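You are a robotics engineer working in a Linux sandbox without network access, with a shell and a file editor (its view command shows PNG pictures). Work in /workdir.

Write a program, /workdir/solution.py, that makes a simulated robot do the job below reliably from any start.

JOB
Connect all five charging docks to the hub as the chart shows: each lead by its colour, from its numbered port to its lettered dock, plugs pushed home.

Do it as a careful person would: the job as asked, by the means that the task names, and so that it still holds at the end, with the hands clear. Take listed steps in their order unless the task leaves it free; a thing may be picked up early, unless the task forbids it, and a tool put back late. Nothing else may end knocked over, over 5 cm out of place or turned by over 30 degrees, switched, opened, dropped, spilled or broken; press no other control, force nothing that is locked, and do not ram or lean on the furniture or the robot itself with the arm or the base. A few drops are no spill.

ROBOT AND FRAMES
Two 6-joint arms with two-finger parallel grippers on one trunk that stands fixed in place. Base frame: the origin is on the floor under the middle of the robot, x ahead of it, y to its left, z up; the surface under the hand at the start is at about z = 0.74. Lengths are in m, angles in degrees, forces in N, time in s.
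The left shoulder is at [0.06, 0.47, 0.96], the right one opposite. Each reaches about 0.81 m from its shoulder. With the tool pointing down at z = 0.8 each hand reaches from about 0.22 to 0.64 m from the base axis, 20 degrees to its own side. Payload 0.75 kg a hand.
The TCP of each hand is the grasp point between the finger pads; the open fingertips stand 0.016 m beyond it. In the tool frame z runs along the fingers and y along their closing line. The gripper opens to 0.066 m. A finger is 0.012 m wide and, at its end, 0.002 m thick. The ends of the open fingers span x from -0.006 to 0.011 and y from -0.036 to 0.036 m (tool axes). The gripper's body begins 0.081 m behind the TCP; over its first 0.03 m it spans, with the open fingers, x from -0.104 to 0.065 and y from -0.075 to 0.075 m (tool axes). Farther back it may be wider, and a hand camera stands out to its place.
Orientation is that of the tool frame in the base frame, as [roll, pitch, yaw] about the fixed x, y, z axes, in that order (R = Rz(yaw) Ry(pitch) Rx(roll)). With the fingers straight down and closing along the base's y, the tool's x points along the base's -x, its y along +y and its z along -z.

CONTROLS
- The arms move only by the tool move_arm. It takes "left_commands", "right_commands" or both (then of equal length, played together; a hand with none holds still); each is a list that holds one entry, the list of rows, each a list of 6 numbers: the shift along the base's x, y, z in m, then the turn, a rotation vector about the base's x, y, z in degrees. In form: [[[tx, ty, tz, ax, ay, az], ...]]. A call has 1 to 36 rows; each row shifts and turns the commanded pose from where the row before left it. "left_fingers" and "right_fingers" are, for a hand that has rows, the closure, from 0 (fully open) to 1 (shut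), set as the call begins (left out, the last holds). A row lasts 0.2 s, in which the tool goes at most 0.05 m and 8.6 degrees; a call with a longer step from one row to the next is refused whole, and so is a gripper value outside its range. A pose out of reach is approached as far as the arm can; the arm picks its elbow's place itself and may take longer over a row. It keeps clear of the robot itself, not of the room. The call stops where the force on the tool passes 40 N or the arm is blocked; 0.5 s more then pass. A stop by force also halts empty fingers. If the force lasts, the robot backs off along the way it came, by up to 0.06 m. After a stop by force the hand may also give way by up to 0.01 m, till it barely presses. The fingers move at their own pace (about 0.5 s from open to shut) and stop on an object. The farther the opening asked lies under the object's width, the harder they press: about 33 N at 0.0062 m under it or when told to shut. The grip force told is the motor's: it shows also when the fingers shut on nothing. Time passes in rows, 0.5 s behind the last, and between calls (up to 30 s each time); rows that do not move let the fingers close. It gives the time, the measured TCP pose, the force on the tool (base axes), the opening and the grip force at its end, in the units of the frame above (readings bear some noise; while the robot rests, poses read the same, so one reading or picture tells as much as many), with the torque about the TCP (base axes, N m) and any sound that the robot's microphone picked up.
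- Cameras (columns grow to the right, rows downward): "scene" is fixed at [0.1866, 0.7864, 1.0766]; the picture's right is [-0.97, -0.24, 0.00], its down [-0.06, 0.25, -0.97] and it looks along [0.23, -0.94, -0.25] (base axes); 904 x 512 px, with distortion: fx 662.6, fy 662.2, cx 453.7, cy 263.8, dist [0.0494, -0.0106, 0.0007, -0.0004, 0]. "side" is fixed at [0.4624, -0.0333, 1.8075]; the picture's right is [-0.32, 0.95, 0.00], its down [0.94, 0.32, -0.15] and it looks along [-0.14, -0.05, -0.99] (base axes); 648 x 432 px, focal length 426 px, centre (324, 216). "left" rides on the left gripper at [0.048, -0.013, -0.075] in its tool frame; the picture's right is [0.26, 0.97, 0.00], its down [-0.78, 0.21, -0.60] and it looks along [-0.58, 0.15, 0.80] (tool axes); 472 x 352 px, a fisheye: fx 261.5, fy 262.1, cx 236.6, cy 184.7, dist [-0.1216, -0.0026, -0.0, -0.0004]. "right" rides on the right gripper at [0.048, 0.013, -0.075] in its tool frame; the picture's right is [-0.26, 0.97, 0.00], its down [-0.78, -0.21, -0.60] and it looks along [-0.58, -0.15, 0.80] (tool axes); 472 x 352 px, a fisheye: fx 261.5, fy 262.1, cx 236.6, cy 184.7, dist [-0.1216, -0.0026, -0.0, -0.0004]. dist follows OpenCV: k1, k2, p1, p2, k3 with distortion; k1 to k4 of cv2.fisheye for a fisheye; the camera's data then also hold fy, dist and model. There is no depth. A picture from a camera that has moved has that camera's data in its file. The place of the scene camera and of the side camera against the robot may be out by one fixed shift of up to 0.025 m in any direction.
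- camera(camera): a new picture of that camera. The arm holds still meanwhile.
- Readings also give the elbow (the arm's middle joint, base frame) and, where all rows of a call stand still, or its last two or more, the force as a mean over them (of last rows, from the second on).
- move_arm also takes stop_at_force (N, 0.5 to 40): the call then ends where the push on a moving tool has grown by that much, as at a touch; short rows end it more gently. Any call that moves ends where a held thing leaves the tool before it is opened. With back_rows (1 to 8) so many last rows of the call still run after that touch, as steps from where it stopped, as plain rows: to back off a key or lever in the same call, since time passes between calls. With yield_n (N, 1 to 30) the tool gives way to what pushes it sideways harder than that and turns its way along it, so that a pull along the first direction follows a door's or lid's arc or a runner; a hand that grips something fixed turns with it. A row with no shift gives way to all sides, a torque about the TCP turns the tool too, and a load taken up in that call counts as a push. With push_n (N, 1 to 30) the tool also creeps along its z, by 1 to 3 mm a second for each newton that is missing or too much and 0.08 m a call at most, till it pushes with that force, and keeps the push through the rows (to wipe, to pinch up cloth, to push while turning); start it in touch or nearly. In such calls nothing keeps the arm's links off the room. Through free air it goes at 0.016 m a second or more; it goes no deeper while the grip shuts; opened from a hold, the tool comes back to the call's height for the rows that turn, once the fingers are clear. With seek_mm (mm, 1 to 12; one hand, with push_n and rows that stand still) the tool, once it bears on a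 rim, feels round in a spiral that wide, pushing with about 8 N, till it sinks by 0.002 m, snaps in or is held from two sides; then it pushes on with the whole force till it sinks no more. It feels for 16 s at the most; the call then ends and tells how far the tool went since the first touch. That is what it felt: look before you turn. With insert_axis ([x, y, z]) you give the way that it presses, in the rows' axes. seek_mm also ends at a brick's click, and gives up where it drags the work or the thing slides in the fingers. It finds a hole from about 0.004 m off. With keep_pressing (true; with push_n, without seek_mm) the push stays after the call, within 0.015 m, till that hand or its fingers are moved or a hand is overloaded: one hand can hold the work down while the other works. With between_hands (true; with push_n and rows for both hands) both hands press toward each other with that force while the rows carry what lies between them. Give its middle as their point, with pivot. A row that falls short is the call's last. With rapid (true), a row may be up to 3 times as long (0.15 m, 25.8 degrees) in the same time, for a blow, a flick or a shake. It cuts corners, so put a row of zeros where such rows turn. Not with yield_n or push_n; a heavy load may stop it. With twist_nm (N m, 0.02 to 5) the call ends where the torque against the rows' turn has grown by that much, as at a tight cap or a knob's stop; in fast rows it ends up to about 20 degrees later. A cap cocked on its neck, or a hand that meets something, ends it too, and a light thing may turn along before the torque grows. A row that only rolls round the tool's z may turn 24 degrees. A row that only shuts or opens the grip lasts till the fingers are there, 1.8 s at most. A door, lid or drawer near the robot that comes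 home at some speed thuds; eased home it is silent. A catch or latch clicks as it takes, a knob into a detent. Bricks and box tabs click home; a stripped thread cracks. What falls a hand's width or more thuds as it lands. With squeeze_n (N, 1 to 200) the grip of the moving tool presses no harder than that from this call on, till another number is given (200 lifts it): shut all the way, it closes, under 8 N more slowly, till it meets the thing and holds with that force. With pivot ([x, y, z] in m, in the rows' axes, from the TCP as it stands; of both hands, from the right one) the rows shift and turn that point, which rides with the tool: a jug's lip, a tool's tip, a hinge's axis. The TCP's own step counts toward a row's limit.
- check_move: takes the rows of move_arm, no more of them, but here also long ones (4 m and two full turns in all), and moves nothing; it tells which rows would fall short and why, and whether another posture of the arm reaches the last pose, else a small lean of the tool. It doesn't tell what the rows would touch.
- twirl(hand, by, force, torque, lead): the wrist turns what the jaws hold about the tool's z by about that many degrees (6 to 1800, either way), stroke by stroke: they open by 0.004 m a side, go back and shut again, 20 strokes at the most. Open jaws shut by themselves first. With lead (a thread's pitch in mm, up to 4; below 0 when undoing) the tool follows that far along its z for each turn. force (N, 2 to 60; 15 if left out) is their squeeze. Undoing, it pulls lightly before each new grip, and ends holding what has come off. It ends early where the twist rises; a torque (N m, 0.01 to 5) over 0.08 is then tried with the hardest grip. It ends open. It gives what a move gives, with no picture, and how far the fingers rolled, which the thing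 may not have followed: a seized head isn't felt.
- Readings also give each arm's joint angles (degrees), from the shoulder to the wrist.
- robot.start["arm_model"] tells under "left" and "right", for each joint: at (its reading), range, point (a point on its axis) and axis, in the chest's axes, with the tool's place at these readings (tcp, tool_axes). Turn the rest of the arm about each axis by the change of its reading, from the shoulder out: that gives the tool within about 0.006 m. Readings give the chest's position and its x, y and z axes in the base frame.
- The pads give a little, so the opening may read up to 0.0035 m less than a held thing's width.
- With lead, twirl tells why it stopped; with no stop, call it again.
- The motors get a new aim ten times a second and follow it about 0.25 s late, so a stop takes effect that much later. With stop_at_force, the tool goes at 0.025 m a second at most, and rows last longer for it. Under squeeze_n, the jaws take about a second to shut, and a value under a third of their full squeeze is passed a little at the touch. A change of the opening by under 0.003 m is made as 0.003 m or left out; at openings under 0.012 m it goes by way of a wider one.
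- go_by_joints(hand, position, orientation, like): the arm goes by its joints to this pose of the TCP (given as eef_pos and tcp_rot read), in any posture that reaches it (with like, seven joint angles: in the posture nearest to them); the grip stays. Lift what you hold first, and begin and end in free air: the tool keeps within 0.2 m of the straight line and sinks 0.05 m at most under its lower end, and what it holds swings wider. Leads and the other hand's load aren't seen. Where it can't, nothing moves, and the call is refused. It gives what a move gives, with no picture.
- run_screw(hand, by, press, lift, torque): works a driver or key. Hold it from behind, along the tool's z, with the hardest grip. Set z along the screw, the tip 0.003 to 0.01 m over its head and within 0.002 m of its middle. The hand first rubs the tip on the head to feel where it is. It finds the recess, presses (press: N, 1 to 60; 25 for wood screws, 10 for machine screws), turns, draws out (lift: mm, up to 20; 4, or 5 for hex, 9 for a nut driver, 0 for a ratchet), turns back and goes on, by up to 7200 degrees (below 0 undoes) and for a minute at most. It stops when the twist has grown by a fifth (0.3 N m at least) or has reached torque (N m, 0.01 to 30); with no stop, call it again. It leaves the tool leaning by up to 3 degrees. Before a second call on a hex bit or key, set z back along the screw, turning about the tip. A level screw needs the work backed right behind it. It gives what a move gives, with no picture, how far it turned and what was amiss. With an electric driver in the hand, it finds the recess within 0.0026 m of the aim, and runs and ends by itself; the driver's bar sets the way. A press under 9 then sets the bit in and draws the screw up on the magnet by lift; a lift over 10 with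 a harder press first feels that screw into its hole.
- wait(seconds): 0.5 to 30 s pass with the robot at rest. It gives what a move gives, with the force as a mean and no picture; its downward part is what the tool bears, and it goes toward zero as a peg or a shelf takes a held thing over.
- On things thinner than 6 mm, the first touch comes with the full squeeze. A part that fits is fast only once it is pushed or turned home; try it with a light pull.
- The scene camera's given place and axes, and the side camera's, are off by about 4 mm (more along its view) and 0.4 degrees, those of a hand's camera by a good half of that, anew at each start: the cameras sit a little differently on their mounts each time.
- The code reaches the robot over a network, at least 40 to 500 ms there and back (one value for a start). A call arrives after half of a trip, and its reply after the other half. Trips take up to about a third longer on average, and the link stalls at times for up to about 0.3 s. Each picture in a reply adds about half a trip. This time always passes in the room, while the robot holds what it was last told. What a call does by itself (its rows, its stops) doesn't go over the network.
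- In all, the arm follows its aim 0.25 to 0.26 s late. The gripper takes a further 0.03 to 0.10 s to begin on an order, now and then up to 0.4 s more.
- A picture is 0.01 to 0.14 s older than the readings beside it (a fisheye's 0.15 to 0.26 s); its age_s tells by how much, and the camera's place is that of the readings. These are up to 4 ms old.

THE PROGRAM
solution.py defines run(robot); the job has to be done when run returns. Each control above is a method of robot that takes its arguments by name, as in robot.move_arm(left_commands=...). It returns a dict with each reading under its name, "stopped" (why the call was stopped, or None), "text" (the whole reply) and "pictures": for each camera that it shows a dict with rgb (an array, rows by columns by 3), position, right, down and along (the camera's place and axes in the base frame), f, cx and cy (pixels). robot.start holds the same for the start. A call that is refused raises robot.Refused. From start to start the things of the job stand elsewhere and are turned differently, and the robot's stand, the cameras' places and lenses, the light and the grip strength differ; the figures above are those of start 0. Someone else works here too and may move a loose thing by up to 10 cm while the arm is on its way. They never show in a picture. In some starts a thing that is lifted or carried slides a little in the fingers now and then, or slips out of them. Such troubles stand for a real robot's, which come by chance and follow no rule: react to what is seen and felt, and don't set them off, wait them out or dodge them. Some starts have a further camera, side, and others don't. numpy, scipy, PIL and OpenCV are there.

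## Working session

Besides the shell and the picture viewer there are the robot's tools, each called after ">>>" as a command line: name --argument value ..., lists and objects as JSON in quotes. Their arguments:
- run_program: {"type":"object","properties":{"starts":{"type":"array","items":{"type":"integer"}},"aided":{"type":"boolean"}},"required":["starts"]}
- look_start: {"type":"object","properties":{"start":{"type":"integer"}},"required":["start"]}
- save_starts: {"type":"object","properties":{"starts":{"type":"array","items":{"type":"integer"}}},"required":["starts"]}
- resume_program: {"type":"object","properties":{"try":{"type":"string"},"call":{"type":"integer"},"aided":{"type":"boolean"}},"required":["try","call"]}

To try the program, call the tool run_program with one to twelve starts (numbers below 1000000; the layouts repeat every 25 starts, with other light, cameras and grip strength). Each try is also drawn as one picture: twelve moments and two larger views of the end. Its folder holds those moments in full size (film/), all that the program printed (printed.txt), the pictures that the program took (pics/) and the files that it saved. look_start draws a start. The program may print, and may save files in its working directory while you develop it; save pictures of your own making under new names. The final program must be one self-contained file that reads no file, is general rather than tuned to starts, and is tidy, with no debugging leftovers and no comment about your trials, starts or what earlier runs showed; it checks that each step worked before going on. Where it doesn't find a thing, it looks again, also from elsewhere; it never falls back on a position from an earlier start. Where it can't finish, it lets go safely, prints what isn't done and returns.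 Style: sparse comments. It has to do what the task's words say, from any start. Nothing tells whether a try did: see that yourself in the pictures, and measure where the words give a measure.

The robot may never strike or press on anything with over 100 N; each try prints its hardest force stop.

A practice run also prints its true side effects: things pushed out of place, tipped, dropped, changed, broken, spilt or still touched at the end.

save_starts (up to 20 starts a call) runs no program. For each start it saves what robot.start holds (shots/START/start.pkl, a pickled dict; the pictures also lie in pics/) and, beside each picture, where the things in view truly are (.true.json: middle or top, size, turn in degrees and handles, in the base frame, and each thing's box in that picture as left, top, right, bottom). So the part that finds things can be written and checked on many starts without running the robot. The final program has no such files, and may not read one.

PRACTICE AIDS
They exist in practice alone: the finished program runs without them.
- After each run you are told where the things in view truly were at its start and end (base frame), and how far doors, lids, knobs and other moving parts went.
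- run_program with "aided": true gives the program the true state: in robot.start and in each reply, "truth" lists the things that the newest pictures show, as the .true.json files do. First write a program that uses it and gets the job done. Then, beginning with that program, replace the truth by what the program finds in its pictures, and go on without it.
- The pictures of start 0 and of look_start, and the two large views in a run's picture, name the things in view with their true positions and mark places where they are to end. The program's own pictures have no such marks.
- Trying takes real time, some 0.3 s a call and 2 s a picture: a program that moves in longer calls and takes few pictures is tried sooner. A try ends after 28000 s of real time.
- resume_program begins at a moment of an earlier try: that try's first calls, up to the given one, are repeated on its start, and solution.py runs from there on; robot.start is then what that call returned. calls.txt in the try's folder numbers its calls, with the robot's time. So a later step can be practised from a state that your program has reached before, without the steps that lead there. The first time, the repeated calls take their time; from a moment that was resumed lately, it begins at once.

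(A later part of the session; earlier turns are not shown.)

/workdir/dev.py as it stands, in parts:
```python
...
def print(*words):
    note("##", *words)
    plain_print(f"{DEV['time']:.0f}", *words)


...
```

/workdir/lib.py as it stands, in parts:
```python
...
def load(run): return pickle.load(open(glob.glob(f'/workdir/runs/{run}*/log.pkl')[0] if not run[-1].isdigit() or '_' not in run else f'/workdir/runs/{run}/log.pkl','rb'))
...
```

```bash
cd /workdir; cat src/i_order.py
```

```text
# ---------------------------------------------------------------- the order of moves

Move = namedtuple("Move", "errand spot ready", defaults=(None, 0))


def hull(*groups):
    return cv2.convexHull(np.float32(np.concatenate(groups) / MM))


def outside(region, place):
    """How far a place lies outside a convex region."""
    return -cv2.pointPolygonTest(region, (place[0] / MM, place[1] / MM), True) * MM


def behind(pose, distance):
    return pose[:2, 3] - distance * pose[:2, 0]


def tail(pose, length):
    return hull([pose[:2, 3], behind(pose, length)])


def leg_of(pose):
    return np.linspace(pose[:2, 3], behind(pose, 0.11), 56)


class Planner:
    """Chooses moves, each an errand and a spot on the table to lay its plug on, or None for the plug's socket.

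    Leads with short ways come first, and flat plugs before round ones. Plugs that a lead would sweep or cover are set
    aside beforehand. Leads with long ways are walked, plug by plug, along the lane behind the finished ones.
    """
    LENGTH, TAIL, LEASH, LANE = 0.42, 0.06, 0.265, 0.205

    def __init__(self, work):
        self.work, self.lane = work, work.bench.front() - self.LANE
        self.waiting, self.drawn, self.pending = set(), set(), []
        self.leads = sorted(zip(work.plugs[::2], work.plugs[1::2]), key=lambda lead: sum(abs(self.way(plug)) for plug in lead))
        self.side = {plug: np.sign(work.pose_of(plug)[1, 3] - work.pose_of(plug.partner)[1, 3]) or 1 for plug in work.plugs}
        middle = tool_pose((self.lane, 0, TABLE), 0, PITCHES[0])
        self.reach = {arm: Chain.REACH + arm.chain.stretch(middle) - arm.chain.stretch(work.bench.reading_for(arm, middle))
                      for arm in work.arms}

    def way(self, plug):
        return self.work.socket(plug)[1] - self.work.pose_of(plug)[1, 3]

    def footprint(self, first, second):
        """The corners of the area that a lead takes up with its plugs in these poses."""
        depth = 0.19 * np.sqrt(max(0.1, 1 - (np.linalg.norm(first[:2, 3] - second[:2, 3]) / self.LENGTH) ** 2))
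        return np.array([behind(pose, back) for pose in (first, second) for back in (-0.015, depth)])

    def area(self, plug):
        return self.footprint(self.work.pose_of(plug), self.work.pose_of(plug.partner))

    def claim(self, lead):
        """All that a lead will pass over until it is connected."""
        final = self.footprint(*map(self.work.seated, lead))
        walked = not any(plug.home for plug in lead) and min(abs(self.way(plug)) for plug in lead) > 0.18
        return hull(self.area(lead[0]), final, final - (0.12 * walked, 0))

    def pull(self, plug, pose):
        """How far the other end of its lead is dragged when a plug is brought to a pose."""
        return np.linalg.norm(behind(pose, self.TAIL) - behind(self.work.pose_of(plug.partner), self.TAIL)) - self.LEASH

    def spare(self, errands, spot):
        """Roughly how much reach the best of the errands has left on a spot."""
        tools = {errand.pitch: tool_pose(spot[:3, 3] + 0.012 * Z, heading(spot), errand.pitch) for errand in errands}
        return max([self.reach[errand.arm] - errand.arm.chain.stretch(tools[errand.pitch]) for errand in errands] + [-1])

    def readiness(self, plug, spot):
        """From 0 to 1, how surely the plug can go straight from a spot to its socket, even if it swings a little."""
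        errands = [errand for errand in self.work.inserters(plug) if self.spare([errand], spot) > 0]
        swung = [spot @ frame(turn=rot(swing * DEG * Z)) for swing in ((-22, -8, 8, 22) if plug.partner.home else (-10, 10))]
        return np.mean([next((1 for errand in errands if errand.ease_at(pose) > 0.25), 0) for pose in swung])

    def spots(self, plug, xs):
        """Poses on the table, turned the way that the cable lets a plug lie there, each with what speaks against it."""
        work, ys, partner = self.work, self.work.bench.places()[:, 1], self.work.pose_of(plug.partner)
        others = [other for other in work.plugs if other is not plug and not other.home]
        arches = [hull(self.area(flat)) for flat, _ in self.leads if flat.home and flat.partner.home]
        slopes = [tail(work.seated(other), 0.09) for other in work.plugs if other.home and other.colour != plug.colour]
        litter = blur(sum(layer for colour, layer in work.cables.items() if colour != plug.colour), 11)
        for x in xs:
            for y in np.arange(max(ys.min() - 0.22, -0.56), min(ys.max() + 0.24, 0.56), 0.01):
                away = (x, y) - partner[:2, 3]
                chord, span = np.arctan2(away[1], away[0]), min(np.linalg.norm(away), 0.33)
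                looped = plug.partner.home and self.side[plug] * away[1] < -0.03
                if plug.partner.home and not looped:
                    chord = self.side[plug] * (self.side[plug] * chord % (2 * np.pi))
                slack = 1 - span / self.LENGTH
                friction = (np.interp(span, (0.16, 0.21), (18, -12 if plug.partner.home else -4)) - 20 * looped) * DEG
                spot = plug.shape.lying(x, y, np.sign(chord) * max(0, abs(chord) - slack ** 0.5 * (2 + 0.3 * slack) - friction))
                cost = 0.15 * looped + 4 * max(0, self.pull(plug, spot)) + 0.4 * sample(litter, Plan.cells(spot[:3, 3]))
                cost += sum(4 * max(0, 0.06 - np.linalg.norm(work.pose_of(other)[:2, 3] - (x, y))) for other in others)
                cost += 4 * max(0, 0.03 - outside(tail(spot, 0.1), partner[:2, 3]), 0.03 - outside(tail(partner, 0.1), (x, y)))
                cost += sum(3 * max(0, 0.025 - outside(arch, (x, y))) for arch in arches)
                cost += sum(8 * max(0, 0.025 - outside(slope, (x, y))) for slope in slopes)
                yield cost, spot

    def hand(self, plug):
        """On which side of its lead's other end a plug lies; in doubt, as it first did."""
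        return np.sign((self.work.pose_of(plug) - self.work.pose_of(plug.partner))[1, 3] + 0.04 * self.side[plug])

    def overtakes(self, plug, spot, berth=0.0):
        return not plug.partner.home and (spot - self.work.pose_of(plug.partner))[1, 3] * self.hand(plug) < berth

    def in_order(self, plug):
        """Whether a lead's ends lie the same way round as their sockets, so that they need not cross."""
        return self.hand(plug) * (self.work.socket(plug) - self.work.socket(plug.partner))[1] > 0

    def best_move(self, plug, rated, worth):
        """The move to the best of the rated spots that an arm can bring the plug to; readiness counts by worth."""
        takers, best, move = self.work.takers(plug), np.inf, None
        rated = [(cost, spot) for cost, spot in sorted(rated, key=itemgetter(0)) if self.spare(takers, spot) > 0.012]
        for cost, spot in rated[:130 if plug.partner.home else 70]:
            if cost - worth < best:
                ready = self.readiness(plug, spot)
                for limit in (70, 45) if cost - worth * ready < best else ():
                    lying = plug.shape.lying(*spot[:2, 3], np.clip(heading(spot), -limit * DEG, limit * DEG))
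                    errand = easiest(takers, lambda errand: errand.ease_at(lying))
                    if errand:
                        best, move = cost - worth * ready, Move(errand, lying, ready)
                    if errand or abs(heading(spot)) < 45 * DEG:
                        break
        return move

    def insertion(self, plug):
        errand = easiest(self.work.takers(plug), lambda errand: errand.ease_in())
        return errand and Move(errand)

    def walk(self, plug, berth=0.06, gain=0.04):
        """A move along the lane that brings a plug nearer to its socket or within reach of the arm that serves it."""
        goal, tied, rated = self.work.socket(plug)[1], plug.partner.home, []
        for cost, spot in self.spots(plug, self.lane + np.array([-0.025, 0, 0.03] + [0.055] * tied)):
            x, y = spot[:2, 3]
            if not self.overtakes(plug, spot, berth) and all(abs(y - tried) > (0.015 if tied else 0.035) for tried in plug.tried):
                cost += 0.1 * abs(y - goal) + 0.03 * abs(heading(spot)) if tied else abs(y - goal)
                rated.append((cost + 0.5 * abs(x - self.lane), spot))
        move = self.best_move(plug, rated, 0.3 if tied else 0.1)
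        if move and (abs(move.spot[1, 3] - goal) < abs(self.way(plug)) - gain or move.ready > 0.7 and not self.insertion(plug)):
            return move

    def advance(self, plug):
        """The next move of a plug, or of its lead's other end where that has to go first."""
        insertion, partner, seated = self.insertion(plug), plug.partner, self.work.seated(plug)
        follows = not partner.home and self.way(partner) * self.way(plug) > 0 and abs(self.way(partner)) > 0.15
        early = self.pull(plug, seated) > 0.025 or self.in_order(plug) and self.overtakes(plug, seated, -0.015)
        if insertion and not (follows and early):
            return insertion
        walkers = [partner, plug] if insertion else [plug] + [partner] * bool(follows)
        for walker in sorted(walkers, key=lambda walker: len(walker.tried)):
            move = self.walk(walker)
            if move:
                return move
        move = insertion or not self.in_order(plug) and self.walk(plug, -1)
        if not move and not partner.home and self.pull(partner, self.work.seated(partner)) < 0.025:
            move = self.insertion(partner)
        return move or self.walk(plug, -1) or not partner.home and self.walk(partner, -1) or self.walk(plug, -1, -1)

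    def lies_under(self, plug, other):
        """Whether a plug's lead lies under that of another."""
        return self.work.upper.get(frozenset((plug.colour, other.colour))) == other.colour and (
            cv2.intersectConvexConvex(hull(self.area(plug)), hull(self.area(other)))[0] > 0
            or not plug.home and self.runs_over(other, leg_of(self.work.pose_of(plug))))

    def runs_over(self, plug, places):
        """Whether a plug's lead was seen on any of these places."""
        return sample(self.work.cables[plug.colour], Plan.cells(places)).max() > 0.5

    def target(self, move):
        return self.work.seated(move.errand.plug) if move.spot is None else move.spot

    def in_the_way(self, move):
        """The loose plugs that a move would sweep or cover, the outermost first."""
        work, plug, target = self.work, move.errand.plug, self.target(move)
        after = self.footprint(target, work.pose_of(plug.partner))
        found = [other for other in work.plugs if other.seen and other.colour != plug.colour and outside(
            hull(after) if self.lies_under(other, plug) else hull(after, self.area(plug)), other.seen.place) < 0.022]
        if plug.partner.seen and move.spot is None and outside(tail(target, 0.14), plug.partner.seen.place) < 0.03:
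            found.append(plug.partner)
        return sorted(found, key=lambda other: -abs(other.seen.place[1] - after[:, 1].mean()))

    def uncover(self, plug, target):
        """A move that draws another lead off to one side, so that carrying the plug will not hook the two together."""
        work, leg = self.work, leg_of(plug.seen.pose)
        path = np.linspace(leg[[0, -1]], target[:2, 3], 30)[3:].reshape(-1, 2)
        for lead in self.leads:
            if lead[0].colour in self.waiting or not self.lies_under(plug, lead[0]) or not any(end.seen for end in lead):
                continue
            over_leg = min(outside(tail(work.pose_of(end), 0.1), place) for end in lead for place in path)
            crossed = self.runs_over(lead[0], np.linspace(leg, target[:2, 3], 80))
            if not crossed and min(over_leg, outside(hull(self.area(lead[0])), plug.seen.place)) > 0.008:
                continue
            self.waiting.add(plug.colour)
            own = np.array([work.pose_of(end)[1, 3] for end in (plug, plug.partner)])
            side = np.sign(sum(work.pose_of(end)[1, 3] for end in lead) - own.sum() + 0.4 * self.way(lead[0]))
            near, far = sorted(lead, key=lambda end: side * work.pose_of(end)[1, 3])
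            limits = {far: max(side * own) + 0.11, near: max(side * own) + 0.045}
            for end in lead:
                if crossed and end.seen and end.partner.home and side * end.seen.place[1] > limits[end] - 0.03:
                    limits[end] = side * end.seen.place[1] + 0.13
            ends = [end for end in limits if end.seen and (end is near or side * end.seen.place[1] < limits[end] - 0.02)]
            for end in ends[::-1]:
                if self.next_plug() in lead and side * work.socket(end)[1] > limits[end]:
                    return self.cleared(self.advance(end))
            for end in ends:
                return self.set_aside(end, lambda y: side * y > limits[end])

    def unhook(self, plug, other, pivot):
        """A move that takes a plug across the leg of another lead, with its cable running straight from the pivot."""
        pose = self.work.pose_of(other)
        side = -np.sign(transform(inverse(pose), self.work.pose_of(plug)[:3, 3])[1])
        rated = []
        for along in np.arange(-0.07, 0.03, 0.015):
            place = transform(pose, (along, 0.045 * side, 0))[:2]
            rated.append((abs(along + 0.01), plug.shape.lying(*place, np.arctan2(*(place - pivot)[::-1]))))
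        return self.best_move(plug, rated, 0)

    def draw_out(self, plug):
        """A move that draws a loop away from where the plug's lead has to turn over, which would knot the two."""
        claim = self.claim((plug, plug.partner))
        ys = claim[:, 0, 1] * MM
        for lead in self.leads:
            loop = self.area(lead[0])[1::2].mean(0)
            if (plug not in lead and lead not in self.drawn and all(end.seen for end in lead)
                    and not self.in_order(plug) and outside(claim, loop) < 0.01):
                side = np.sign(sum(end.seen.place[1] for end in lead) / 2 - ys.mean())
                shift = np.clip(max(side * ys) - side * loop[1] + 0.02, 0.06, 0.13)
                self.drawn.add(lead)
                for end in sorted(lead, key=lambda end: -side * end.seen.place[1]):
                    self.pending.append((end, side, min(side * end.seen.place[1] + shift, 0.48)))
        while self.pending:
            end, side, limit = self.pending[0]
            move = end.seen and side * end.seen.place[1] < limit - 0.02 and self.set_aside(end, lambda y: side * y > limit)
            if move:
                return move
            self.pending.pop(0)

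    def set_aside(self, plug, allowed=None):
        """A move that takes a plug out of the way of the leads before it, or first what lies on its lead."""
        work, here, due = self.work, plug.seen.place, self.next_plug()
        if plug.asides > 2:
            return None
        others = [other for other in work.plugs if other.seen and other.colour != plug.colour]
        rank = {lead[0].colour: rank for rank, lead in enumerate(self.leads)}
        move = self.uncover(plug, plug.seen.pose)
        for other in sorted(others, key=lambda other: -abs(other.seen.place[1] - here[1])):
            if (not move and rank[other.colour] > rank[plug.colour] and self.lies_under(plug, other)
                    and outside(hull(self.area(plug)), other.seen.place) < 0.015):
                move = self.set_aside(other)
        if move:
            return move
        claims = [self.claim(lead) for lead in self.leads[:rank[plug.colour]] if not all(end.home for end in lead)]
        if plug is due.partner and not allowed:
            claims.append(tail(work.seated(due), 0.14))
        tops = [hull(self.area(other)) for other in others if other.kind == "flat" and self.lies_under(plug, other)]
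        rated = []
        for cost, spot in self.spots(plug, self.lane + np.array([-0.04, -0.02, 0, 0.04, 0.08, 0.12])):
            place, covered = spot[:2, 3], hull(self.footprint(spot, work.pose_of(plug.partner)))
            if not allowed or allowed(place[1]):
                cost += np.linalg.norm(place - here[:2]) + 0.12 * self.overtakes(plug, spot) + 0.03 * abs(heading(spot))
                cost += sum(6 * max(0, 0.04 - outside(claim, place)) for claim in claims)
                cost += 0.06 * sum(outside(top, place) < 0.01 for top in tops)
                cost += sum(0.2 if other.colour in self.waiting else 0.06 for other in others
                            if outside(covered, other.seen.place) < 0.015)
                rated.append((cost, spot))
        move = self.best_move(plug, rated, 0.04)
        if move and np.linalg.norm(move.spot[:2, 3] - here[:2]) > 0.015:
            first = self.uncover(plug, move.spot)
            plug.asides += not first
            return first or move

    def cleared(self, move):
        """The move, or one that has to come before it."""
        first = move and self.uncover(move.errand.plug, self.target(move))
        for other in self.in_the_way(move) if move else []:
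            if not first and other.colour not in self.waiting:
                first = self.set_aside(other)
        return first or move

    def next_plug(self):
        return next((plug for lead in self.leads for plug in lead if not plug.home and not plug.given_up), None)

    def next_move(self):
        self.waiting.clear()
        return self.draw_out(self.next_plug()) or self.cleared(self.advance(self.next_plug()))

    def note_lift(self, plug):
        """A lifted lead comes down on top of the others, unless it still runs under one."""
        plug.partner.tried = []
        for other, _ in self.leads:
            if other.colour != plug.colour and not self.lies_under(plug, other):
                self.work.upper[frozenset((plug.colour, other.colour))] = plug.colour
```

```bash
cd /workdir; cat src/e_plugs.py; cat dev.py resume.py t1.py; bash lg.sh 033_start156 | head -60
```

```text
# ---------------------------------------------------------------- plugs

# Tints as log(red / green), log(blue / green), against the table's.
TINTS = {"red": (1.18, -0.17), "yellow": (0.31, -1.35), "green": (-0.72, -0.52), "blue": (-0.39, 0.53),
         "white": (0.09, -0.1)}


def turned(*rings):
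    """A body of revolution about x, from (x, radius) in mm."""
    angles = np.arange(20) * 18 * DEG
    return np.array([(x, r * np.cos(a), r * np.sin(a)) for x, r in rings for a in angles]) * MM


class Shape:
    """A plug, from the middle of its grip; its tip points along x."""

    def __init__(self, grip, tip, width, height, rise):
        self.grip, self.tip, self.width, self.lift, self.rise = grip, X * tip * MM, width * MM, height * MM / 2, rise
        self.bodies = [grip, turned((-14, 3.95), (-23, 2.85))]
        self.stub = turned((-23, 2), (-38, 2))
        self.rear = np.minimum(grip, (-8 * MM, 1, 1))
        self.travel = (tip - 14.4) * MM

    def lying(self, x, y, yaw, roll=0.0):
        return frame((x, y, TABLE + self.lift + 0.4 * self.width * abs(np.sin(roll))), rot(yaw * Z) @ rot(roll * X))


ROUNDING = 1.5 * unit(np.array([step for step in np.ndindex(3, 3, 3) if step != (1, 1, 1)]) - 1.0)
SHAPES = {"flat": Shape((box((-12.3, -6.8, -3.15), (12.3, 6.8, 3.15))[:, None] + ROUNDING).reshape(-1, 3) * MM, 21.4, 17, 10, 0.1),
          "round": Shape(turned((-14.2, 5.1), (-13.5, 5.8), (-8, 6.2), (8, 6.2), (13.5, 5.8), (14.2, 5.1)), 20.2, 12, 12, 0.3)}


def tint(rgb, neutral):
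    level = np.log((rgb + 5) / (neutral + 5))
    return level[..., ::2] - level[..., 1:2]


def likeness(rgb, neutral, colour):
    """How surely, from 0 to 1, pixels have a lead's colour."""
    shade, wanted = tint(rgb, neutral), np.array(TINTS[colour], np.float32)
    share, size = shade @ wanted / (wanted @ wanted), np.linalg.norm(shade, axis=-1)
    lit = ramp(rgb.max(-1) / neutral.max(-1), 0.2, 0.32)
    if colour == "white":
        return ramp(share, 0.2, 0.55) * ramp(size, 0.42, 0.3) * ramp(rgb[..., 1] / neutral[..., 1], 0.33, 0.45)
    return ramp(share, 0.22, 0.5) * ramp(share * np.linalg.norm(wanted) / (size + 1e-6), 0.82, 0.92) * lit


class Sighting:
    """A plug seen on the table; flatness is the evidence that it is flat rather than round."""

    def __init__(self, colour, pose, score, detail, flatness):
        self.colour, self.pose, self.score, self.detail, self.flatness = colour, pose, score, detail, flatness

    @property
    def kind(self):
        return "flat" if self.flatness > 0 else "round"

    @property
    def place(self):
        return self.pose[:3, 3]

    @property
    def trust(self):
        return (self.score - 0.45) * min(self.detail, 5)


class Plan:
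    """A view of the table before the row, redrawn from above at the height of lying plugs, a millimetre to a pixel."""
    CORNER = np.array([0.15, -0.62, TABLE + 5.5 * MM])
    GRID = np.moveaxis(np.mgrid[:450, :1240, :1][..., 0], 0, -1) * MM + CORNER
    HALF, SLACK = 46, 10

    def __init__(self, view, front, standing):
        self.view = view
        uv = view.project(self.GRID)
        self.rgb = rgb = sample(view.rgb, uv)
        distance = np.linalg.norm(self.GRID - view.eye, axis=-1)
        self.detail = np.float32((view.eye[2] - TABLE) ** 0.5 / distance ** 1.5)
        self.valid = sample(view.free * ~view.cover(standing, 1), uv) > 0.99
        self.valid &= (self.detail > 1.5) & (view.eye[2] - TABLE > 0.25 * distance) & (self.GRID[..., 0] < front + 0.01)
        bare = rgb[self.valid & (self.GRID[..., 0] > 0.24) & (np.abs(self.GRID[..., 1]) < 0.45)]
        self.neutral = np.median(bare[::7], axis=0) if len(bare) > 1500 else None
        self.colours = {colour: np.zeros(self.valid.shape, np.float32) for colour in TINTS}
        if self.neutral is None:
            self.valid[:] = False
            return
        around = np.float32(cv2.medianBlur(np.where(self.valid[..., None], rgb, self.neutral).astype(np.uint8), 61))
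        for colour, layer in self.colours.items():
            layer[self.valid] = likeness(rgb[self.valid], around[self.valid] if colour == "white" else self.neutral, colour)
        fringes = cv2.dilate(np.maximum(self.colours["red"], self.colours["yellow"]), np.ones((7, 7)))
        lighter = rgb[..., 0] / (around[..., 0] + 1) + 0.3 * ramp(self.detail, 3, 4.2)
        self.colours["white"] *= ramp(lighter, 0.88, 1.08) * ramp(fringes, 0.5, 0.1)

    @classmethod
    def cells(cls, points):
        return (np.asarray(points)[..., 1::-1] - cls.CORNER[1::-1]) / MM

    def at(self, layer, points):
        return sample(np.float32(layer), self.cells(points))

    def overlooks(self, sighting):
        """Whether a plug would show here at least as well as it did."""
        ring = transform(sighting.pose, box((-36, -12, 0), (20, 12, 0)) * MM)
        return (self.at(self.valid, ring).min() > 0.99 and ring[:, 0].min() > Chain.RAIL[0]
                and self.at(self.detail, sighting.place) > min(3.5, sighting.detail))

    def crossings(self, first, second):
        """Where two leads cross, each place with a value: above 0 if the first runs unbroken, below 0 if the second."""
        layers = [blur(self.colours[colour], 1.5) for colour in (first, second)]
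        cells = np.argwhere(np.min([cv2.dilate(layer, np.ones((15, 15))) for layer in layers], axis=0) > 0.3)[:, ::-1]
        if not len(cells):
            return []
        angles, found = np.arange(0, 180, 7.5) * DEG, []
        ways = np.c_[np.cos(angles), np.sin(angles)]
        rays = ways[:, None, None] * np.array([[-14, -11, -8], [8, 11, 14]])[..., None]
        runs = np.array([sample(layer, cells[:, None, None, None] + rays).mean(3).prod(2) ** 0.5 for layer in layers])
        clarity = runs.max(2).prod(0) * ramp(np.abs(np.sin(np.subtract(*angles[runs.argmax(2)]))), 0.2, 0.6)
        while clarity.max() > 0.1:
            best = clarity.argmax()
            grid = cells[best] + np.moveaxis(np.mgrid[-12:12.1:0.5, -12:12.1:0.5], 0, -1) @ ways[runs[:, best].argmax(1)]
            contrast = sample(self.rgb, grid)
            contrast -= np.median(contrast, axis=(0, 1))
            looks = [np.average(contrast, (0, 1), sample(layer, grid) ** 3 + 1e-6) for layer in layers]
            one, other = np.moveaxis(contrast @ np.linalg.pinv(looks), -1, 0)[:, 10:-10, 10:-10]
            lead = np.clip(one.max(1).min(), 0, 1) - np.clip(other.max(0).min(), 0, 1)
            found.append((self.GRID[cells[best, 1], cells[best, 0], :2], float(lead * ramp(clarity[best], 0.1, 0.4))))
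            clarity[np.linalg.norm(cells - cells[best], axis=1) < 25] = 0
        return found

    def stencils(self, shape, pose, shaded):
        """Where a plug at this pose shows, with or without its shaded side, and a band round it."""
        whole, lit = np.zeros((2, 6 * self.HALF + 3, 6 * self.HALF + 3), np.uint8)
        for body in shape.bodies + [shape.stub]:
            rays = transform(pose, body) - self.view.eye
            hits = self.view.eye + rays * (self.CORNER[2] - self.view.eye[2]) / rays[:, 2:]
            corners = np.int32(3 * (self.cells(hits) - self.cells(pose[:3, 3]) + self.HALF) + 1.5)
            cv2.fillConvexPoly(whole, cv2.convexHull(corners), 1)
            cv2.fillConvexPoly(lit, cv2.convexHull(corners[shaded | (body[:, 2] > 0.4 * body[:, 2].max())]), 1)
        band = cv2.dilate(whole, np.ones((37, 37))) - whole
        return [cv2.resize(np.float32(mask), (2 * self.HALF + 1,) * 2, interpolation=cv2.INTER_AREA) for mask in (lit, band)]

    def match(self, shape, window, place, yaw, shadings):
        """The best score of a plug of this shape near a place and a heading, and its pose."""
        def trial(pose, shaded):
            lit, band = self.stencils(shape, pose, shaded)
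            inside, around = (cv2.matchTemplate(window, mask, cv2.TM_CCORR) for mask in (lit, band))
            scores = inside / (lit.sum() + around)
            step = np.array(np.unravel_index(scores.argmax(), scores.shape)) - self.SLACK
            return scores.max(), shifted(pose, np.r_[step, 0] * MM)

        for turns in (range(-24, 25, 8), (-3, 0, 3)):
            score, pose = max((trial(shape.lying(*place[:2], yaw + turn * DEG), shaded)
                               for turn in turns for shaded in shadings), key=itemgetter(0))
            yaw = heading(pose)
        return score, pose

    def plugs(self, colour):
        """The plugs of a colour that lie in sight, surest first."""
        margin, layer, found = self.HALF + self.SLACK, self.colours[colour], []
        hidden = np.max([~self.valid] + [other for other in self.colours.values() if other is not layer], axis=0)
        evidence = np.pad(np.maximum(layer, 0.4 * hidden), margin, constant_values=0.4)
        thickness = blur(layer, 7) * (blur(layer, 3) > 0.7)
        cable = cv2.dilate(layer, np.ones((3, 3)))
        yaws = np.arange(0, 360, 4) * DEG
        rays = np.c_[np.cos(yaws), np.sin(yaws), 0 * yaws][:, None] * np.arange(16, 37)[:, None] * -MM
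        for _ in range(5):
            row, column = np.unravel_index(thickness.argmax(), thickness.shape)
            if thickness[row, column] < 0.35:
                break
            cv2.circle(thickness, (int(column), int(row)), 20, 0, -1)
            place, detail = self.GRID[row, column], self.detail[row, column]
            tails = self.at(cable, place + rays).mean(1)
            if tails.max() > 0.45:
                window = evidence[row:, column:][:2 * margin + 1, :2 * margin + 1]
                # The shaded side of a white plug may pass for white only from close by.
                shadings = [False] * (colour == "white") + [True] * bool(colour != "white" or detail > 3)
                fits = {kind: self.match(shape, window, place, yaws[tails.argmax()], shadings) for kind, shape in SHAPES.items()}
                score, pose = max(fits.values(), key=itemgetter(0))
                slant = (place - self.view.eye) @ pose[:3, 1] / (self.view.eye[2] - TABLE)
                flatness = (fits["flat"][0] - fits["round"][0]) * detail / (1 + (slant / 0.4) ** 2)
                found.append(Sighting(colour, pose, score, detail, flatness))
        found = sorted((s for s in found if s.score > 0.58), key=lambda s: -s.score)
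        return [s for k, s in enumerate(found) if all(np.linalg.norm(s.place - t.place) > 16 * MM for t in found[:k])]


def contour(view, shape, pose):
    """Points on the plug's silhouette, with their tangents and outward directions."""
    bodies, pieces = [transform(pose, body) for body in shape.bodies + [shape.stub]], []
    for index, body in enumerate(bodies[:-1]):
        ring = view.outline(body)
        ring = np.vstack([ring, ring[:1]])
        way = np.r_[0, np.cumsum(np.linalg.norm(np.diff(view.project(ring), axis=0), axis=1))]
        marks = np.linspace(0, way[-1], int(np.clip(way[-1] / 3, 12, 60)), endpoint=False)
        points, ahead = (np.stack([np.interp(marks + k, way, ring[:, axis], period=way[-1]) for axis in range(3)], 1)
                         for k in (0, 0.5))
        clear = view.free * ~view.cover(bodies[:index] + bodies[index + 1:], 2)
        sight = unit(points - view.eye)
        outward = sight - unit(body.mean(0) - view.eye)
        pieces.append(np.stack([points, unit(ahead - points), outward])[:, sample(clear, view.project(points)) > 0.99])
    return np.concatenate(pieces, 1)


def fit_plug(view, neutral, colour, kind, expected, spread, start=None, reaches=(7, 5, 3, 2, 2)):
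    """Fits a plug's pose to its silhouette; spread is the doubt along and about its own axes.

    Gives the pose and the share of the silhouette that fits.
    """
    pose, prior, share = expected if start is None else start, np.diag(np.asarray(spread) ** -2.0), 0
    soft = 16 * np.sqrt(view.rgb)
    for reach in reaches:
        points, tangents, outward = contour(view, SHAPES[kind], pose)
        if len(points) < 12:
            return expected, 0
        uv, normal = view.normals(points, tangents, outward)
        steps, lines = across(uv, normal, reach)
        profile = sample(soft, lines).mean(0)
        own = likeness((profile / 16) ** 2, neutral, colour)
        beyond = 1 - np.roll(own, -9, 1)
        if colour == "white":
            beyond = np.maximum(beyond, 0.7 * ramp(np.roll(profile, 9, 1) / (np.roll(profile, -9, 1) + 1), 1.05, 1.2)[..., 0])
        change = 4 * np.linalg.norm(gaussian_filter1d(profile, 2.5, axis=1, order=1), axis=2)
        offset, height = peak(steps, change * gaussian_filter1d(np.roll(own, 9, 1) * beyond, 3), reach)
        target, local = uv + offset[:, None] * normal, transform(inverse(pose), points)
        for _ in range(3):
            residual, gradient = view.misfit(transform(pose, local), target, normal)
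            gradient = gradient @ pose[:3, :3]
            jacobian = np.c_[gradient, np.cross(local, gradient)]
            weight = np.minimum(height / 5, 1) ** 2 * robust(residual, 0.7 * reach)
            away = twist(np.eye(4), inverse(expected) @ pose)
            step = -np.linalg.solve((jacobian.T * weight) @ jacobian + prior, jacobian.T @ (weight * residual) + prior @ away)
            pose = pose @ twisted(np.eye(4), step)
        share = weight.mean()
    return pose, share


import pickle, time, traceback
np.set_printoptions(precision=1, suppress=True, linewidth=200)
DEV = dict(views=[], calls=0, time=0, over=[])
LIMIT = 1800


LOG = open("notes.txt", "w")
plain_print = print


def note(*words):
    plain_print(*[round(w, 1) if isinstance(w, float) else w for w in words], flush=True, file=LOG)


def print(*words):
    note("##", *words)
    plain_print(f"{DEV['time']:.0f}", *words)


def overtime():
    return DEV["time"] > LIMIT


def overhead():
    try:
        rgb = DEV["robot"].camera(camera="side")["pictures"]["side"]["rgb"]
    except Exception:
        return
    DEV["calls"] += 1
    DEV["over"].append(rgb)
    note(f"      [over {len(DEV['over']) - 1}]")


def keep(work, view):
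    view.index = len(DEV["views"])
    note(f"      [view {view.index} call {DEV['calls']} t {DEV['time']:.0f} {view.arm.side} fit {view.fit:.2f}]")
    DEV["views"].append(dict(pic=DEV["pic"], truth=DEV["truth"], side=view.arm.side, q=view.q, pose=view.pose, mount=view.arm.mount,
                             width=view.arm.width, tracked=view.tracked, state=work.bench.state.copy(), cov=work.bench.cov.astype(np.float32),
                             places=work.bench.places(), marks=[], home=[(p.colour, p.kind) for p in work.plugs if p.home],
                             seen={(p.colour, p.kind): p.seen.pose for p in work.plugs if p.seen}, neutral=work.neutral.get(view.arm)))


def mark(view, plug, pose):
    DEV["views"][view.index]["marks"].append((plug.colour, plug.kind, pose))


class Spy:
    def __init__(self, robot):
        self.robot, self.start, self.Refused = robot, robot.start, robot.Refused
        DEV["robot"] = robot

    def camera(self, camera):
        reply = self.robot.camera(camera=camera)
        DEV["pic"], DEV["truth"] = reply["pictures"][camera], reply.get("truth")
        DEV["calls"] += 1
        return reply

    def go_by_joints(self, **options):
        print("      !! go_by_joints")
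        return self.robot.go_by_joints(**options)

    def move_arm(self, **options):
        reply = self.robot.move_arm(**options)
        DEV["calls"] += 1
        DEV["time"] = reply.get("time", 0)
        for line in reply["text"].splitlines():
            if "heard" in line and "snap" not in line or "out of reach" in line:
                print("      !!", line)
        if reply.get("stopped"):
            side = "left" if "left_commands" in options else "right"
            note("      STOP", DEV["calls"], side, reply["stopped"], np.array(reply[side + "_eef_pos"]) * 1000, reply[side + "_joint angles"], reply[side + "_wrist_force"])
        return reply


plain_run = run


def run(robot):
    try:
        plain_run(Spy(robot))
    except Exception:
        traceback.print_exc()
        print(traceback.format_exc())
    start = {k: v for k, v in robot.start.items()}
    pickle.dump(dict(views=DEV["views"], start=start, over=DEV["over"]), open("log.pkl", "wb"))
    print("calls", DEV["calls"], "time", DEV["time"], "cpu", time.process_time())


def resumed(robot):
    D = pickle.load(open(f"/workdir/runs/{FROM}/log.pkl", "rb"))
    spy = Spy(robot); spy.start = D["start"]
    job = Job(spy); DEV["robot0"] = D["start"]
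    reply = robot.wait(seconds=0.5)
    for arm in job.arms:
        arm.sense(reply); arm.restart(4)
        if arm.pose[2, 3] < 0.85:
            arm.grip(0.035); arm.move(shifted(arm.pose, (-0.01, 0, 0.06)), free=False)
    V = D["views"]; d = V[min(VIEW, len(V) - 1)]
    for part, place in zip([Hub] + [Dock] * 5, d["places"]):
        job.bench.add(part, place[:2], (1e-3, 1e-3))
    job.bench.state, job.bench.cov = d["state"].copy(), np.float64(d["cov"]) + 1e-9 * np.eye(len(d["state"]))
    for arm in job.arms:
        own = [v for v in V[:VIEW + 1] if v["side"] == arm.side][-1]
        arm.mount, job.neutral[arm] = own["mount"], own["neutral"]
    docks = 1 + np.argsort(-d["places"][1:, 1])
    chart = dict(yellow=(0, 2), red=(1, 0), green=(2, 3), blue=(3, 1), white=(4, 4))
    for p in job.plugs:
        key = p.colour, p.kind
        p.part, p.offset = (0, Hub.SOCKETS[chart[p.colour][0]]) if p.kind == "flat" else (docks[chart[p.colour][1]], Dock.SOCKETS[0])
        p.home, p.handled = key in d["home"], True
        last = [v["seen"][key] for v in V[:VIEW + 1] if key in v["seen"]]
        p.last = last[-1]
        if key in d["seen"]:
            p.seen = Sighting(p.colour, d["seen"][key], 0.75, 3, 0.1 if p.kind == "flat" else -0.1)
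    for arm in job.arms:
        job.park(arm)
    for y in (0.3, 0.1, -0.1, -0.3):
        job.scan_from(0.31, y, 0.91, 15 * DEG)
    return job


def run(robot):
    try:
        job = resumed(robot)
        test(job, robot)
    except Exception:
        print(traceback.format_exc())
    pickle.dump(dict(views=DEV["views"], start=DEV["robot0"], over=DEV["over"]), open("log.pkl", "wb"))
    print("calls", DEV["calls"], "time", DEV["time"])


LIMIT = 1e9
FROM, VIEW = "029_start129", 69
def test(job, robot):
    planner = Planner(job)
    for p in job.plugs: planner.side[p] = 1 if p.kind == "flat" else -1
    planner.leads.sort(key=lambda lead: "ywrgb".index(lead[0].colour[0]))
    global LIMIT
    LIMIT = 620
    job.work_through(planner)
== 033_start156

wf 5 R8 340 -70 35 via 279, 30, 38 @0
rr A L22 405 48 28 via 439, 100, 0 @1
yf 1 R22 399 -10 29 via 319, 80, 42 @2
wr E R22 393 -141 16 via 399, -220, 0 @3
wf 5 R8 290 28 49 via 279, -180, 38 @4
yf 1 L22 320 80 44
## yf is not where it was
yf 1 L15 285 17 67 @5
wf 5 R8 315 -166 16 via 279, -200, 41
## wf is not where it was
yr C R22 433 -101 16 @6
wf 5 R22 356 -117 -39
## wf is not where it was
wf 5 R22 363 -98 125
## wf is not where it was
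wf 5 R28 364 -99 123
## wf is not where it was
wf 5 R22 363 -98 121
## wf is not where it was
wr E L8 180 589 -176 via 319, 350, 0
## !! Lhand out of reach, approached as far as the arm can: row 19 row 19: the arm would meet the ro
## the Larm was stopped: out of reach
wr E L8 180 589 -176 via 319, 350, 0
## wr does not show close by
## wf cannot be taken up
gf 3 L8 440 326 -36 via 439, 460, 0 @7
gr D L8 385 255 -40 via 399, 390, 0 @8
rr A L22 441 106 32 via 439, 220, 0 @9
rf 2 L22 364 130 20 via 439, 160, 0 @10
rr A L22 422 214 23 via 439, 220, 0 @11
rf 2 L22 433 163 -28 via 439, 300, 0 @12
wf 5 R15 365 -98 125
## wf does not show close by
wf 5 R28 372 -214 -28
## the grip on wf is not R10.6 mm
wf 5 R22 375 -214 -28
## the grip on wf is not R10.6 mm
wf 5 R15 373 -215 -29
## the grip on wf is not R10.6 mm
wf 5 R34 373 -215 -29
## the grip on wf is not R10.6 mm
wr E L22 180 589 175 via 319, -70, 0
## wr is not where it was
wr E L22 180 589 175 via 319, -70, 0
## wr is not where it was
wr E L22 180 589 175 via 319, -70, 0
## wr is not where it was
wr E L22 180 589 175 via 319, -70, 0
## wr is not where it was
wr E L22 180 589 175 via 319, -70, 0
## wr is not where it was
wr E L22 180 589 175 via 319, -70, 0
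## wr is not where it was
wr E L22 180 589 175 via 319, -70, 0
## wr is not where it was
wr E L22 180 589 175 via 319, -70, 0
## wr is not where it was
wr E L22 180 589 175 via 319, -70, 0
```

```bash
cd /workdir; cat src/a_base.py | sed -n 1,154p; cat mid.py; cat pl.sh; cat ov.py
```

```text
"""Connects the five charging docks to the hub as the chart shows, guided by the two hand cameras."""
import itertools
from collections import Counter, namedtuple
from operator import itemgetter

import cv2
import numpy as np
from scipy.ndimage import gaussian_filter1d
from scipy.optimize import linear_sum_assignment
from scipy.spatial.transform import Rotation

MM = 0.001
DEG = np.pi / 180
TABLE = 0.74
X, Y, Z = np.eye(3)


class Trouble(Exception):
    """A step did not work out."""
    WEIGHT = 1


class Moved(Trouble):
    """A plug no longer lies as it did when the step was planned."""
    WEIGHT = 0.25


# ---------------------------------------------------------------- geometry

def rot(vector):
    return cv2.Rodrigues(np.array(vector, float))[0]


def rotvec(matrix):
    return Rotation.from_matrix(matrix).as_rotvec()


def frame(place=(0, 0, 0), turn=np.eye(3)):
    pose = np.eye(4)
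    pose[:3, :3], pose[:3, 3] = turn, place
    return pose


def from_axes(place, axes):
    u, _, vt = np.linalg.svd(np.transpose(axes))
    return frame(place, u @ vt)


def inverse(pose):
    return frame(-pose[:3, 3] @ pose[:3, :3], pose[:3, :3].T)


def transform(pose, points):
    return np.asarray(points) @ pose[:3, :3].T + pose[:3, 3]


def shifted(pose, by):
    return frame(pose[:3, 3] + by, pose[:3, :3])


def twist(start, end):
    return np.r_[end[:3, 3] - start[:3, 3], rotvec(end[:3, :3] @ start[:3, :3].T)]


def twisted(pose, by):
    return frame(pose[:3, 3] + by[:3], rot(by[3:]) @ pose[:3, :3])


def heading(pose):
    return np.arctan2(pose[1, 0], pose[0, 0])


def tool_pose(place, yaw=0.0, pitch=0.0):
    """Fingers down, leaning ahead by pitch, with the camera behind them."""
    return frame(place, rot(yaw * Z) @ rot(-pitch * Y) @ np.diag([-1.0, 1.0, -1.0]))


def facing(tool):
    return np.arctan2(-tool[0, 1], tool[1, 1])


def unit(vectors):
    return vectors / (np.linalg.norm(vectors, axis=-1, keepdims=True) + 1e-12)


def ramp(value, low, high):
    return np.clip((value - low) / (high - low), 0, 1)


def box(low, high):
    return np.array([(x, y, z) for x in (low[0], high[0]) for y in (low[1], high[1]) for z in (low[2], high[2])])


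class Chain:
    """Kinematics of one arm."""
    JOINTS = [0, 1, 3, 4, 5, 6]
    REACH = 0.588
    HEEL, RAIL = box((65, -25, -111), (65, 25, -81)) * MM, (0.178, 0.835)

    def __init__(self, start, side):
        model = start["arm_model"][side]
        chest = from_axes(start["chest position"], start["chest axes"])
        self.zero = np.radians(model["at"])[self.JOINTS]
        self.limits = np.radians(model["range"])[self.JOINTS]
        self.points = transform(chest, np.array(model["point"])[self.JOINTS])
        self.axes = unit(np.array(model["axis"])[self.JOINTS]) @ chest[:3, :3].T
        self.tool = chest @ from_axes(model["tcp"], model["tool_axes"])
        self.wrist = transform(inverse(self.tool), self.points[4])

    def forward(self, q):
        """The tool's pose and its Jacobian."""
        turn, shift, axes, points = np.eye(3), np.zeros(3), [], []
        for axis, point, angle in zip(self.axes, self.points, q - self.zero):
            axes.append(turn @ axis)
            points.append(turn @ point + shift)
            turn = turn @ rot(axis * angle)
            shift = points[-1] - turn @ point
        pose = frame(shift, turn) @ self.tool
        return pose, np.vstack([np.cross(axes, pose[:3, 3] - points).T, np.transpose(axes)])

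    def solve(self, pose, q):
        q = np.array(q)
        for _ in range(40):
            now, jacobian = self.forward(q)
            error = twist(now, pose)
            if np.abs(error).max() < 1e-6:
                break
            step = np.linalg.solve(jacobian.T @ jacobian + 1e-6 * np.eye(6), jacobian.T @ error)
            q += step * min(1, 0.5 / np.abs(step).max())
        if q[4] < 0:
            q[3:] = q[3] + np.pi, -q[4], q[5] + np.pi
        return (q + np.pi) % (2 * np.pi) - np.pi

    def stretch(self, pose):
        return np.linalg.norm(transform(pose, self.wrist) - self.points[1])

    def stages(self, start, end, q):
        """Poses on the line between two, turned so that the wrist neither straightens nor meets a limit."""
        first, last = self.solve(start, q), self.solve(end, q)
        shares = np.linspace(0, 1, int(np.abs(last - first)[3:].max() / (50 * DEG)) + 2)[1:-1]
        return [frame(start[:3, 3] + share * (end - start)[:3, 3], self.forward(first + share * (last - first))[0][:3, :3])
                for share in shares]

    def leeway(self, pose, q):
        """How far the posture is from full stretch, the robot's body, joint limits and a straight wrist; below 0 is unusable."""
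        rail = (transform(pose, self.HEEL)[:, ::2] - self.RAIL).max(1).min()
        room = min(self.REACH - self.stretch(pose), np.linalg.norm(transform(pose, self.wrist)[:2]) - 0.155, rail) / 0.03
        if room < 0:
            return room
        q = self.solve(pose, q)
        if np.abs(twist(self.forward(q)[0], pose)).max() > 1e-4:
            return -1.0
        limit = np.minimum(q - self.limits[:, 0], self.limits[:, 1] - q).min()
        return min(room, (limit - 6 * DEG) / (15 * DEG), (q[4] - 12 * DEG) / (15 * DEG))
exec(open('/workdir/lib.py').read())
def midjob(run, VIEW, order, first=0):
    D=load(run); rb=Rb(); rb.start=D['start']; rb.Refused=Exception
    job=Job(rb); V=D['views']; d=V[VIEW]
    for part, place in zip([Hub]+[Dock]*5, d['places']): job.bench.add(part, place[:2], (1e-3,1e-3))
    job.bench.state, job.bench.cov = d['state'].copy(), np.float64(d['cov'])+1e-9*np.eye(len(d['state']))
    for arm in job.arms:
        own=[v for v in V[:VIEW+1] if v['side']==arm.side][-1]; arm.mount, job.neutral[arm]=own['mount'],own['neutral']
    docks=1+np.argsort(-d['places'][1:,1]); chart=dict(yellow=(0,2),red=(1,0),green=(2,3),blue=(3,1),white=(4,4))
    for v in V[first:VIEW+1]:
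        plan=getplan(dict(v,places=d['places'])); clear=plan.valid&(plan.detail>2.2)
        for c,l in plan.colours.items(): job.cables[c][clear]=l[clear]
    d2=V[VIEW+1]
    for p in job.plugs:
        key=p.colour,p.kind
        p.part,p.offset=(0,Hub.SOCKETS[chart[p.colour][0]]) if p.kind=='flat' else (docks[chart[p.colour][1]],Dock.SOCKETS[0])
        p.home,p.handled=key in d2['home'],True
        p.last=[v['seen'][key] for v in V[:VIEW+2] if key in v['seen']][-1]
        if key in d2['seen']: p.seen=Sighting(p.colour,d2['seen'][key],0.75,3,0.1 if p.kind=='flat' else -0.1)
    planner=Planner(job)
    for p in job.plugs: planner.side[p]=1 if p.kind=='flat' else -1
    planner.leads.sort(key=lambda lead: order.index(lead[0].colour[0]))
    return job,planner,{p.colour[0]+p.kind[0]:p for p in job.plugs}
def say(m): return None if not m else (str(m.errand.plug),m.errand.arm.side,round(m.errand.pitch/DEG),None if m.spot is None else (m.spot[:2,3]*1000,round(heading(m.spot)/DEG)))
def replay(run, upto, upper, hook=None):
    """Replays the planner over the logged steps."""
    D=load(run); V=D['views']; N=open(f'/workdir/runs/{run}/notes.txt').read().splitlines()
    steps=[]; last=-1
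    for l in N:
        m=re.match(r'\s+\[view (\d+)',l)
        if m: last=int(m[1])
        m=re.match(r"the (\w+) lead's (\w+) plug \S+ (left|right)",l)
        if m: steps.append((last,m[1][0]+m[2][0],l))
    job,_,P=midjob(run,steps[0][0],'ywrgb',steps[0][0]-3)
    for p in job.plugs: p.handled=False
    pl=Planner(job); job.upper.update({frozenset(k):k[0] for k in upper}); done=steps[0][0]
    for i,(v,key,line) in enumerate(steps[:upto+1]):
        d=V[v]; d2=V[v+1]
        for w in V[done+1:v+1]:
            plan=getplan(w); clear=plan.valid&(plan.detail>job.sharpness)
            job.sharpness[clear]=np.minimum(plan.detail[clear],3.2)
            for c,l in plan.colours.items(): job.cables[c][clear]=l[clear]
        done=v
        for p in job.plugs:
            k=p.colour,p.kind; p.home=k in d2['home']; p.seen=None
            if k in d2['seen']: p.seen=Sighting(p.colour,d2['seen'][k],0.75,3,0.1 if p.kind=='flat' else -0.1); p.last=p.seen.pose
        job.known_takers={}
        if hook and i==upto: hook(job,pl,P)
        m=pl.next_move(); print(i,say(m),'| was',key,line[line.index('via'):][:50])
        p=P[key]; p.seen=None; pl.note_lift(p); job.cables[p.colour][:]=0; job.sharpness[:]=2.2
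        if m and m.spot is not None: p.tried.append(m.spot[1,3])
    return job,pl,P
(python3 p1.py 0 1 2 3 4 5 6 7 8 9 10 11 12 2>&1 | grep -v '^[lr]' > v/new_a.txt) & (sleep 3; python3 p1.py 13 14 15 16 17 18 19 20 21 22 23 24 2>&1 | grep -v '^[lr]' > v/new_b.txt); wait; sed -i "s# [0-9]*s # #" v/new_?.txt
exec(open('/workdir/lib.py').read())
ims=[]
for a in sys.argv[2:]:
    run,idx=a.split(':'); D=load(run); O=D['over']
    for i in (range(len(O)) if idx=='all' else [int(i) for i in idx.split(',')]):
        pic=D['start']['pictures']['side']; P=np.moveaxis(np.mgrid[0.60:0.14:-0.0018,0.56:-0.56:-0.0018,0.745:0.746][...,0],0,-1)-pic['position']
        u=(P@pic['right'])/(P@pic['along'])*pic['f']+pic['cx']; v=(P@pic['down'])/(P@pic['along'])*pic['f']+pic['cy']
        im=cv2.remap(np.ascontiguousarray(O[i][...,::-1]),np.float32(u),np.float32(v),cv2.INTER_CUBIC); cv2.putText(im,f'{run[4:]}:{i}',(4,250),0,0.5,(0,255,255),2); im[:2]=0; im[:,:2]=0; ims.append(im)
show(ims,int(sys.argv[1]))
```

```bash
cd /workdir; grep -n "over \|^the " runs/033_start156/notes.txt | head -40; ls runs/033_start156; python3 - <<'E'
import pickle
D=pickle.load(open('runs/033_start156/log.pkl','rb')); print(len(D['views']),len(D['over']))
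E
python3 ov.py 3 033_start156:0,1,2,3,4,5,6,7,12
```

```text
33:the white lead's flat plug 5 right 8 from [340. -70. 745.] 35 via (array([279.,  30.]), 38)
38:  cover 0
45:      [over 0]
46:the red lead's round plug A left 22 from [405.  48. 746.] 28 via (array([439., 100.]), 0)
51:  cover 0
57:      [over 1]
58:the yellow lead's flat plug 1 right 22 from [399. -10. 745.] 29 via (array([319.,  80.]), 42)
63:  cover 0
70:      [over 2]
71:the white lead's round plug E right 22 from [ 393. -141.  746.] 16 via (array([ 399., -220.]), 0)
76:  cover 0
84:      [over 3]
90:the white lead's flat plug 5 right 8 from [290.  28. 746.] 49 via (array([ 279., -180.]), 38)
95:  cover 0
102:      [over 4]
103:the yellow lead's flat plug 1 left 22 from [320.  80. 745.] 44 via None
107:the yellow lead's flat plug 1 left 15 from [285.  17. 745.] 67 via None
112:  cover 0
130:      [over 5]
131:the white lead's flat plug 5 right 8 from [ 315. -166.  745.] 16 via (array([ 279., -200.]), 41)
135:the yellow lead's round plug C right 22 from [ 433. -101.  746.] 16 via None
140:  cover 0
157:      [over 6]
158:the white lead's flat plug 5 right 22 from [ 356. -117.  745.] -39 via None
181:the white lead's flat plug 5 right 22 from [363. -98. 746.] 125 via None
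204:the white lead's flat plug 5 right 28 from [364. -99. 746.] 123 via None
227:the white lead's flat plug 5 right 22 from [363. -98. 746.] 121 via None
274:the white lead's round plug E left 8 from [180. 589. 746.] -176 via (array([319., 350.]), 0)
278:the white lead's round plug E left 8 from [180. 589. 746.] -176 via (array([319., 350.]), 0)
302:the green lead's flat plug 3 left 8 from [440. 326. 745.] -36 via (array([439., 460.]), 0)
307:  cover 8
313:      [over 7]
314:the green lead's round plug D left 8 from [385. 255. 746.] -40 via (array([399., 390.]), 0)
319:  cover 0
326:      [over 8]
327:the red lead's round plug A left 22 from [441. 106. 746.] 32 via (array([439., 220.]), 0)
332:  cover 0
338:      [over 9]
339:the red lead's flat plug 2 left 22 from [364. 130. 745.] 20 via (array([439., 160.]), 0)
344:  cover 0
calls.txt
film
film.png
log.pkl
notes.txt
pics
printed.txt
solution.py
342 25
```

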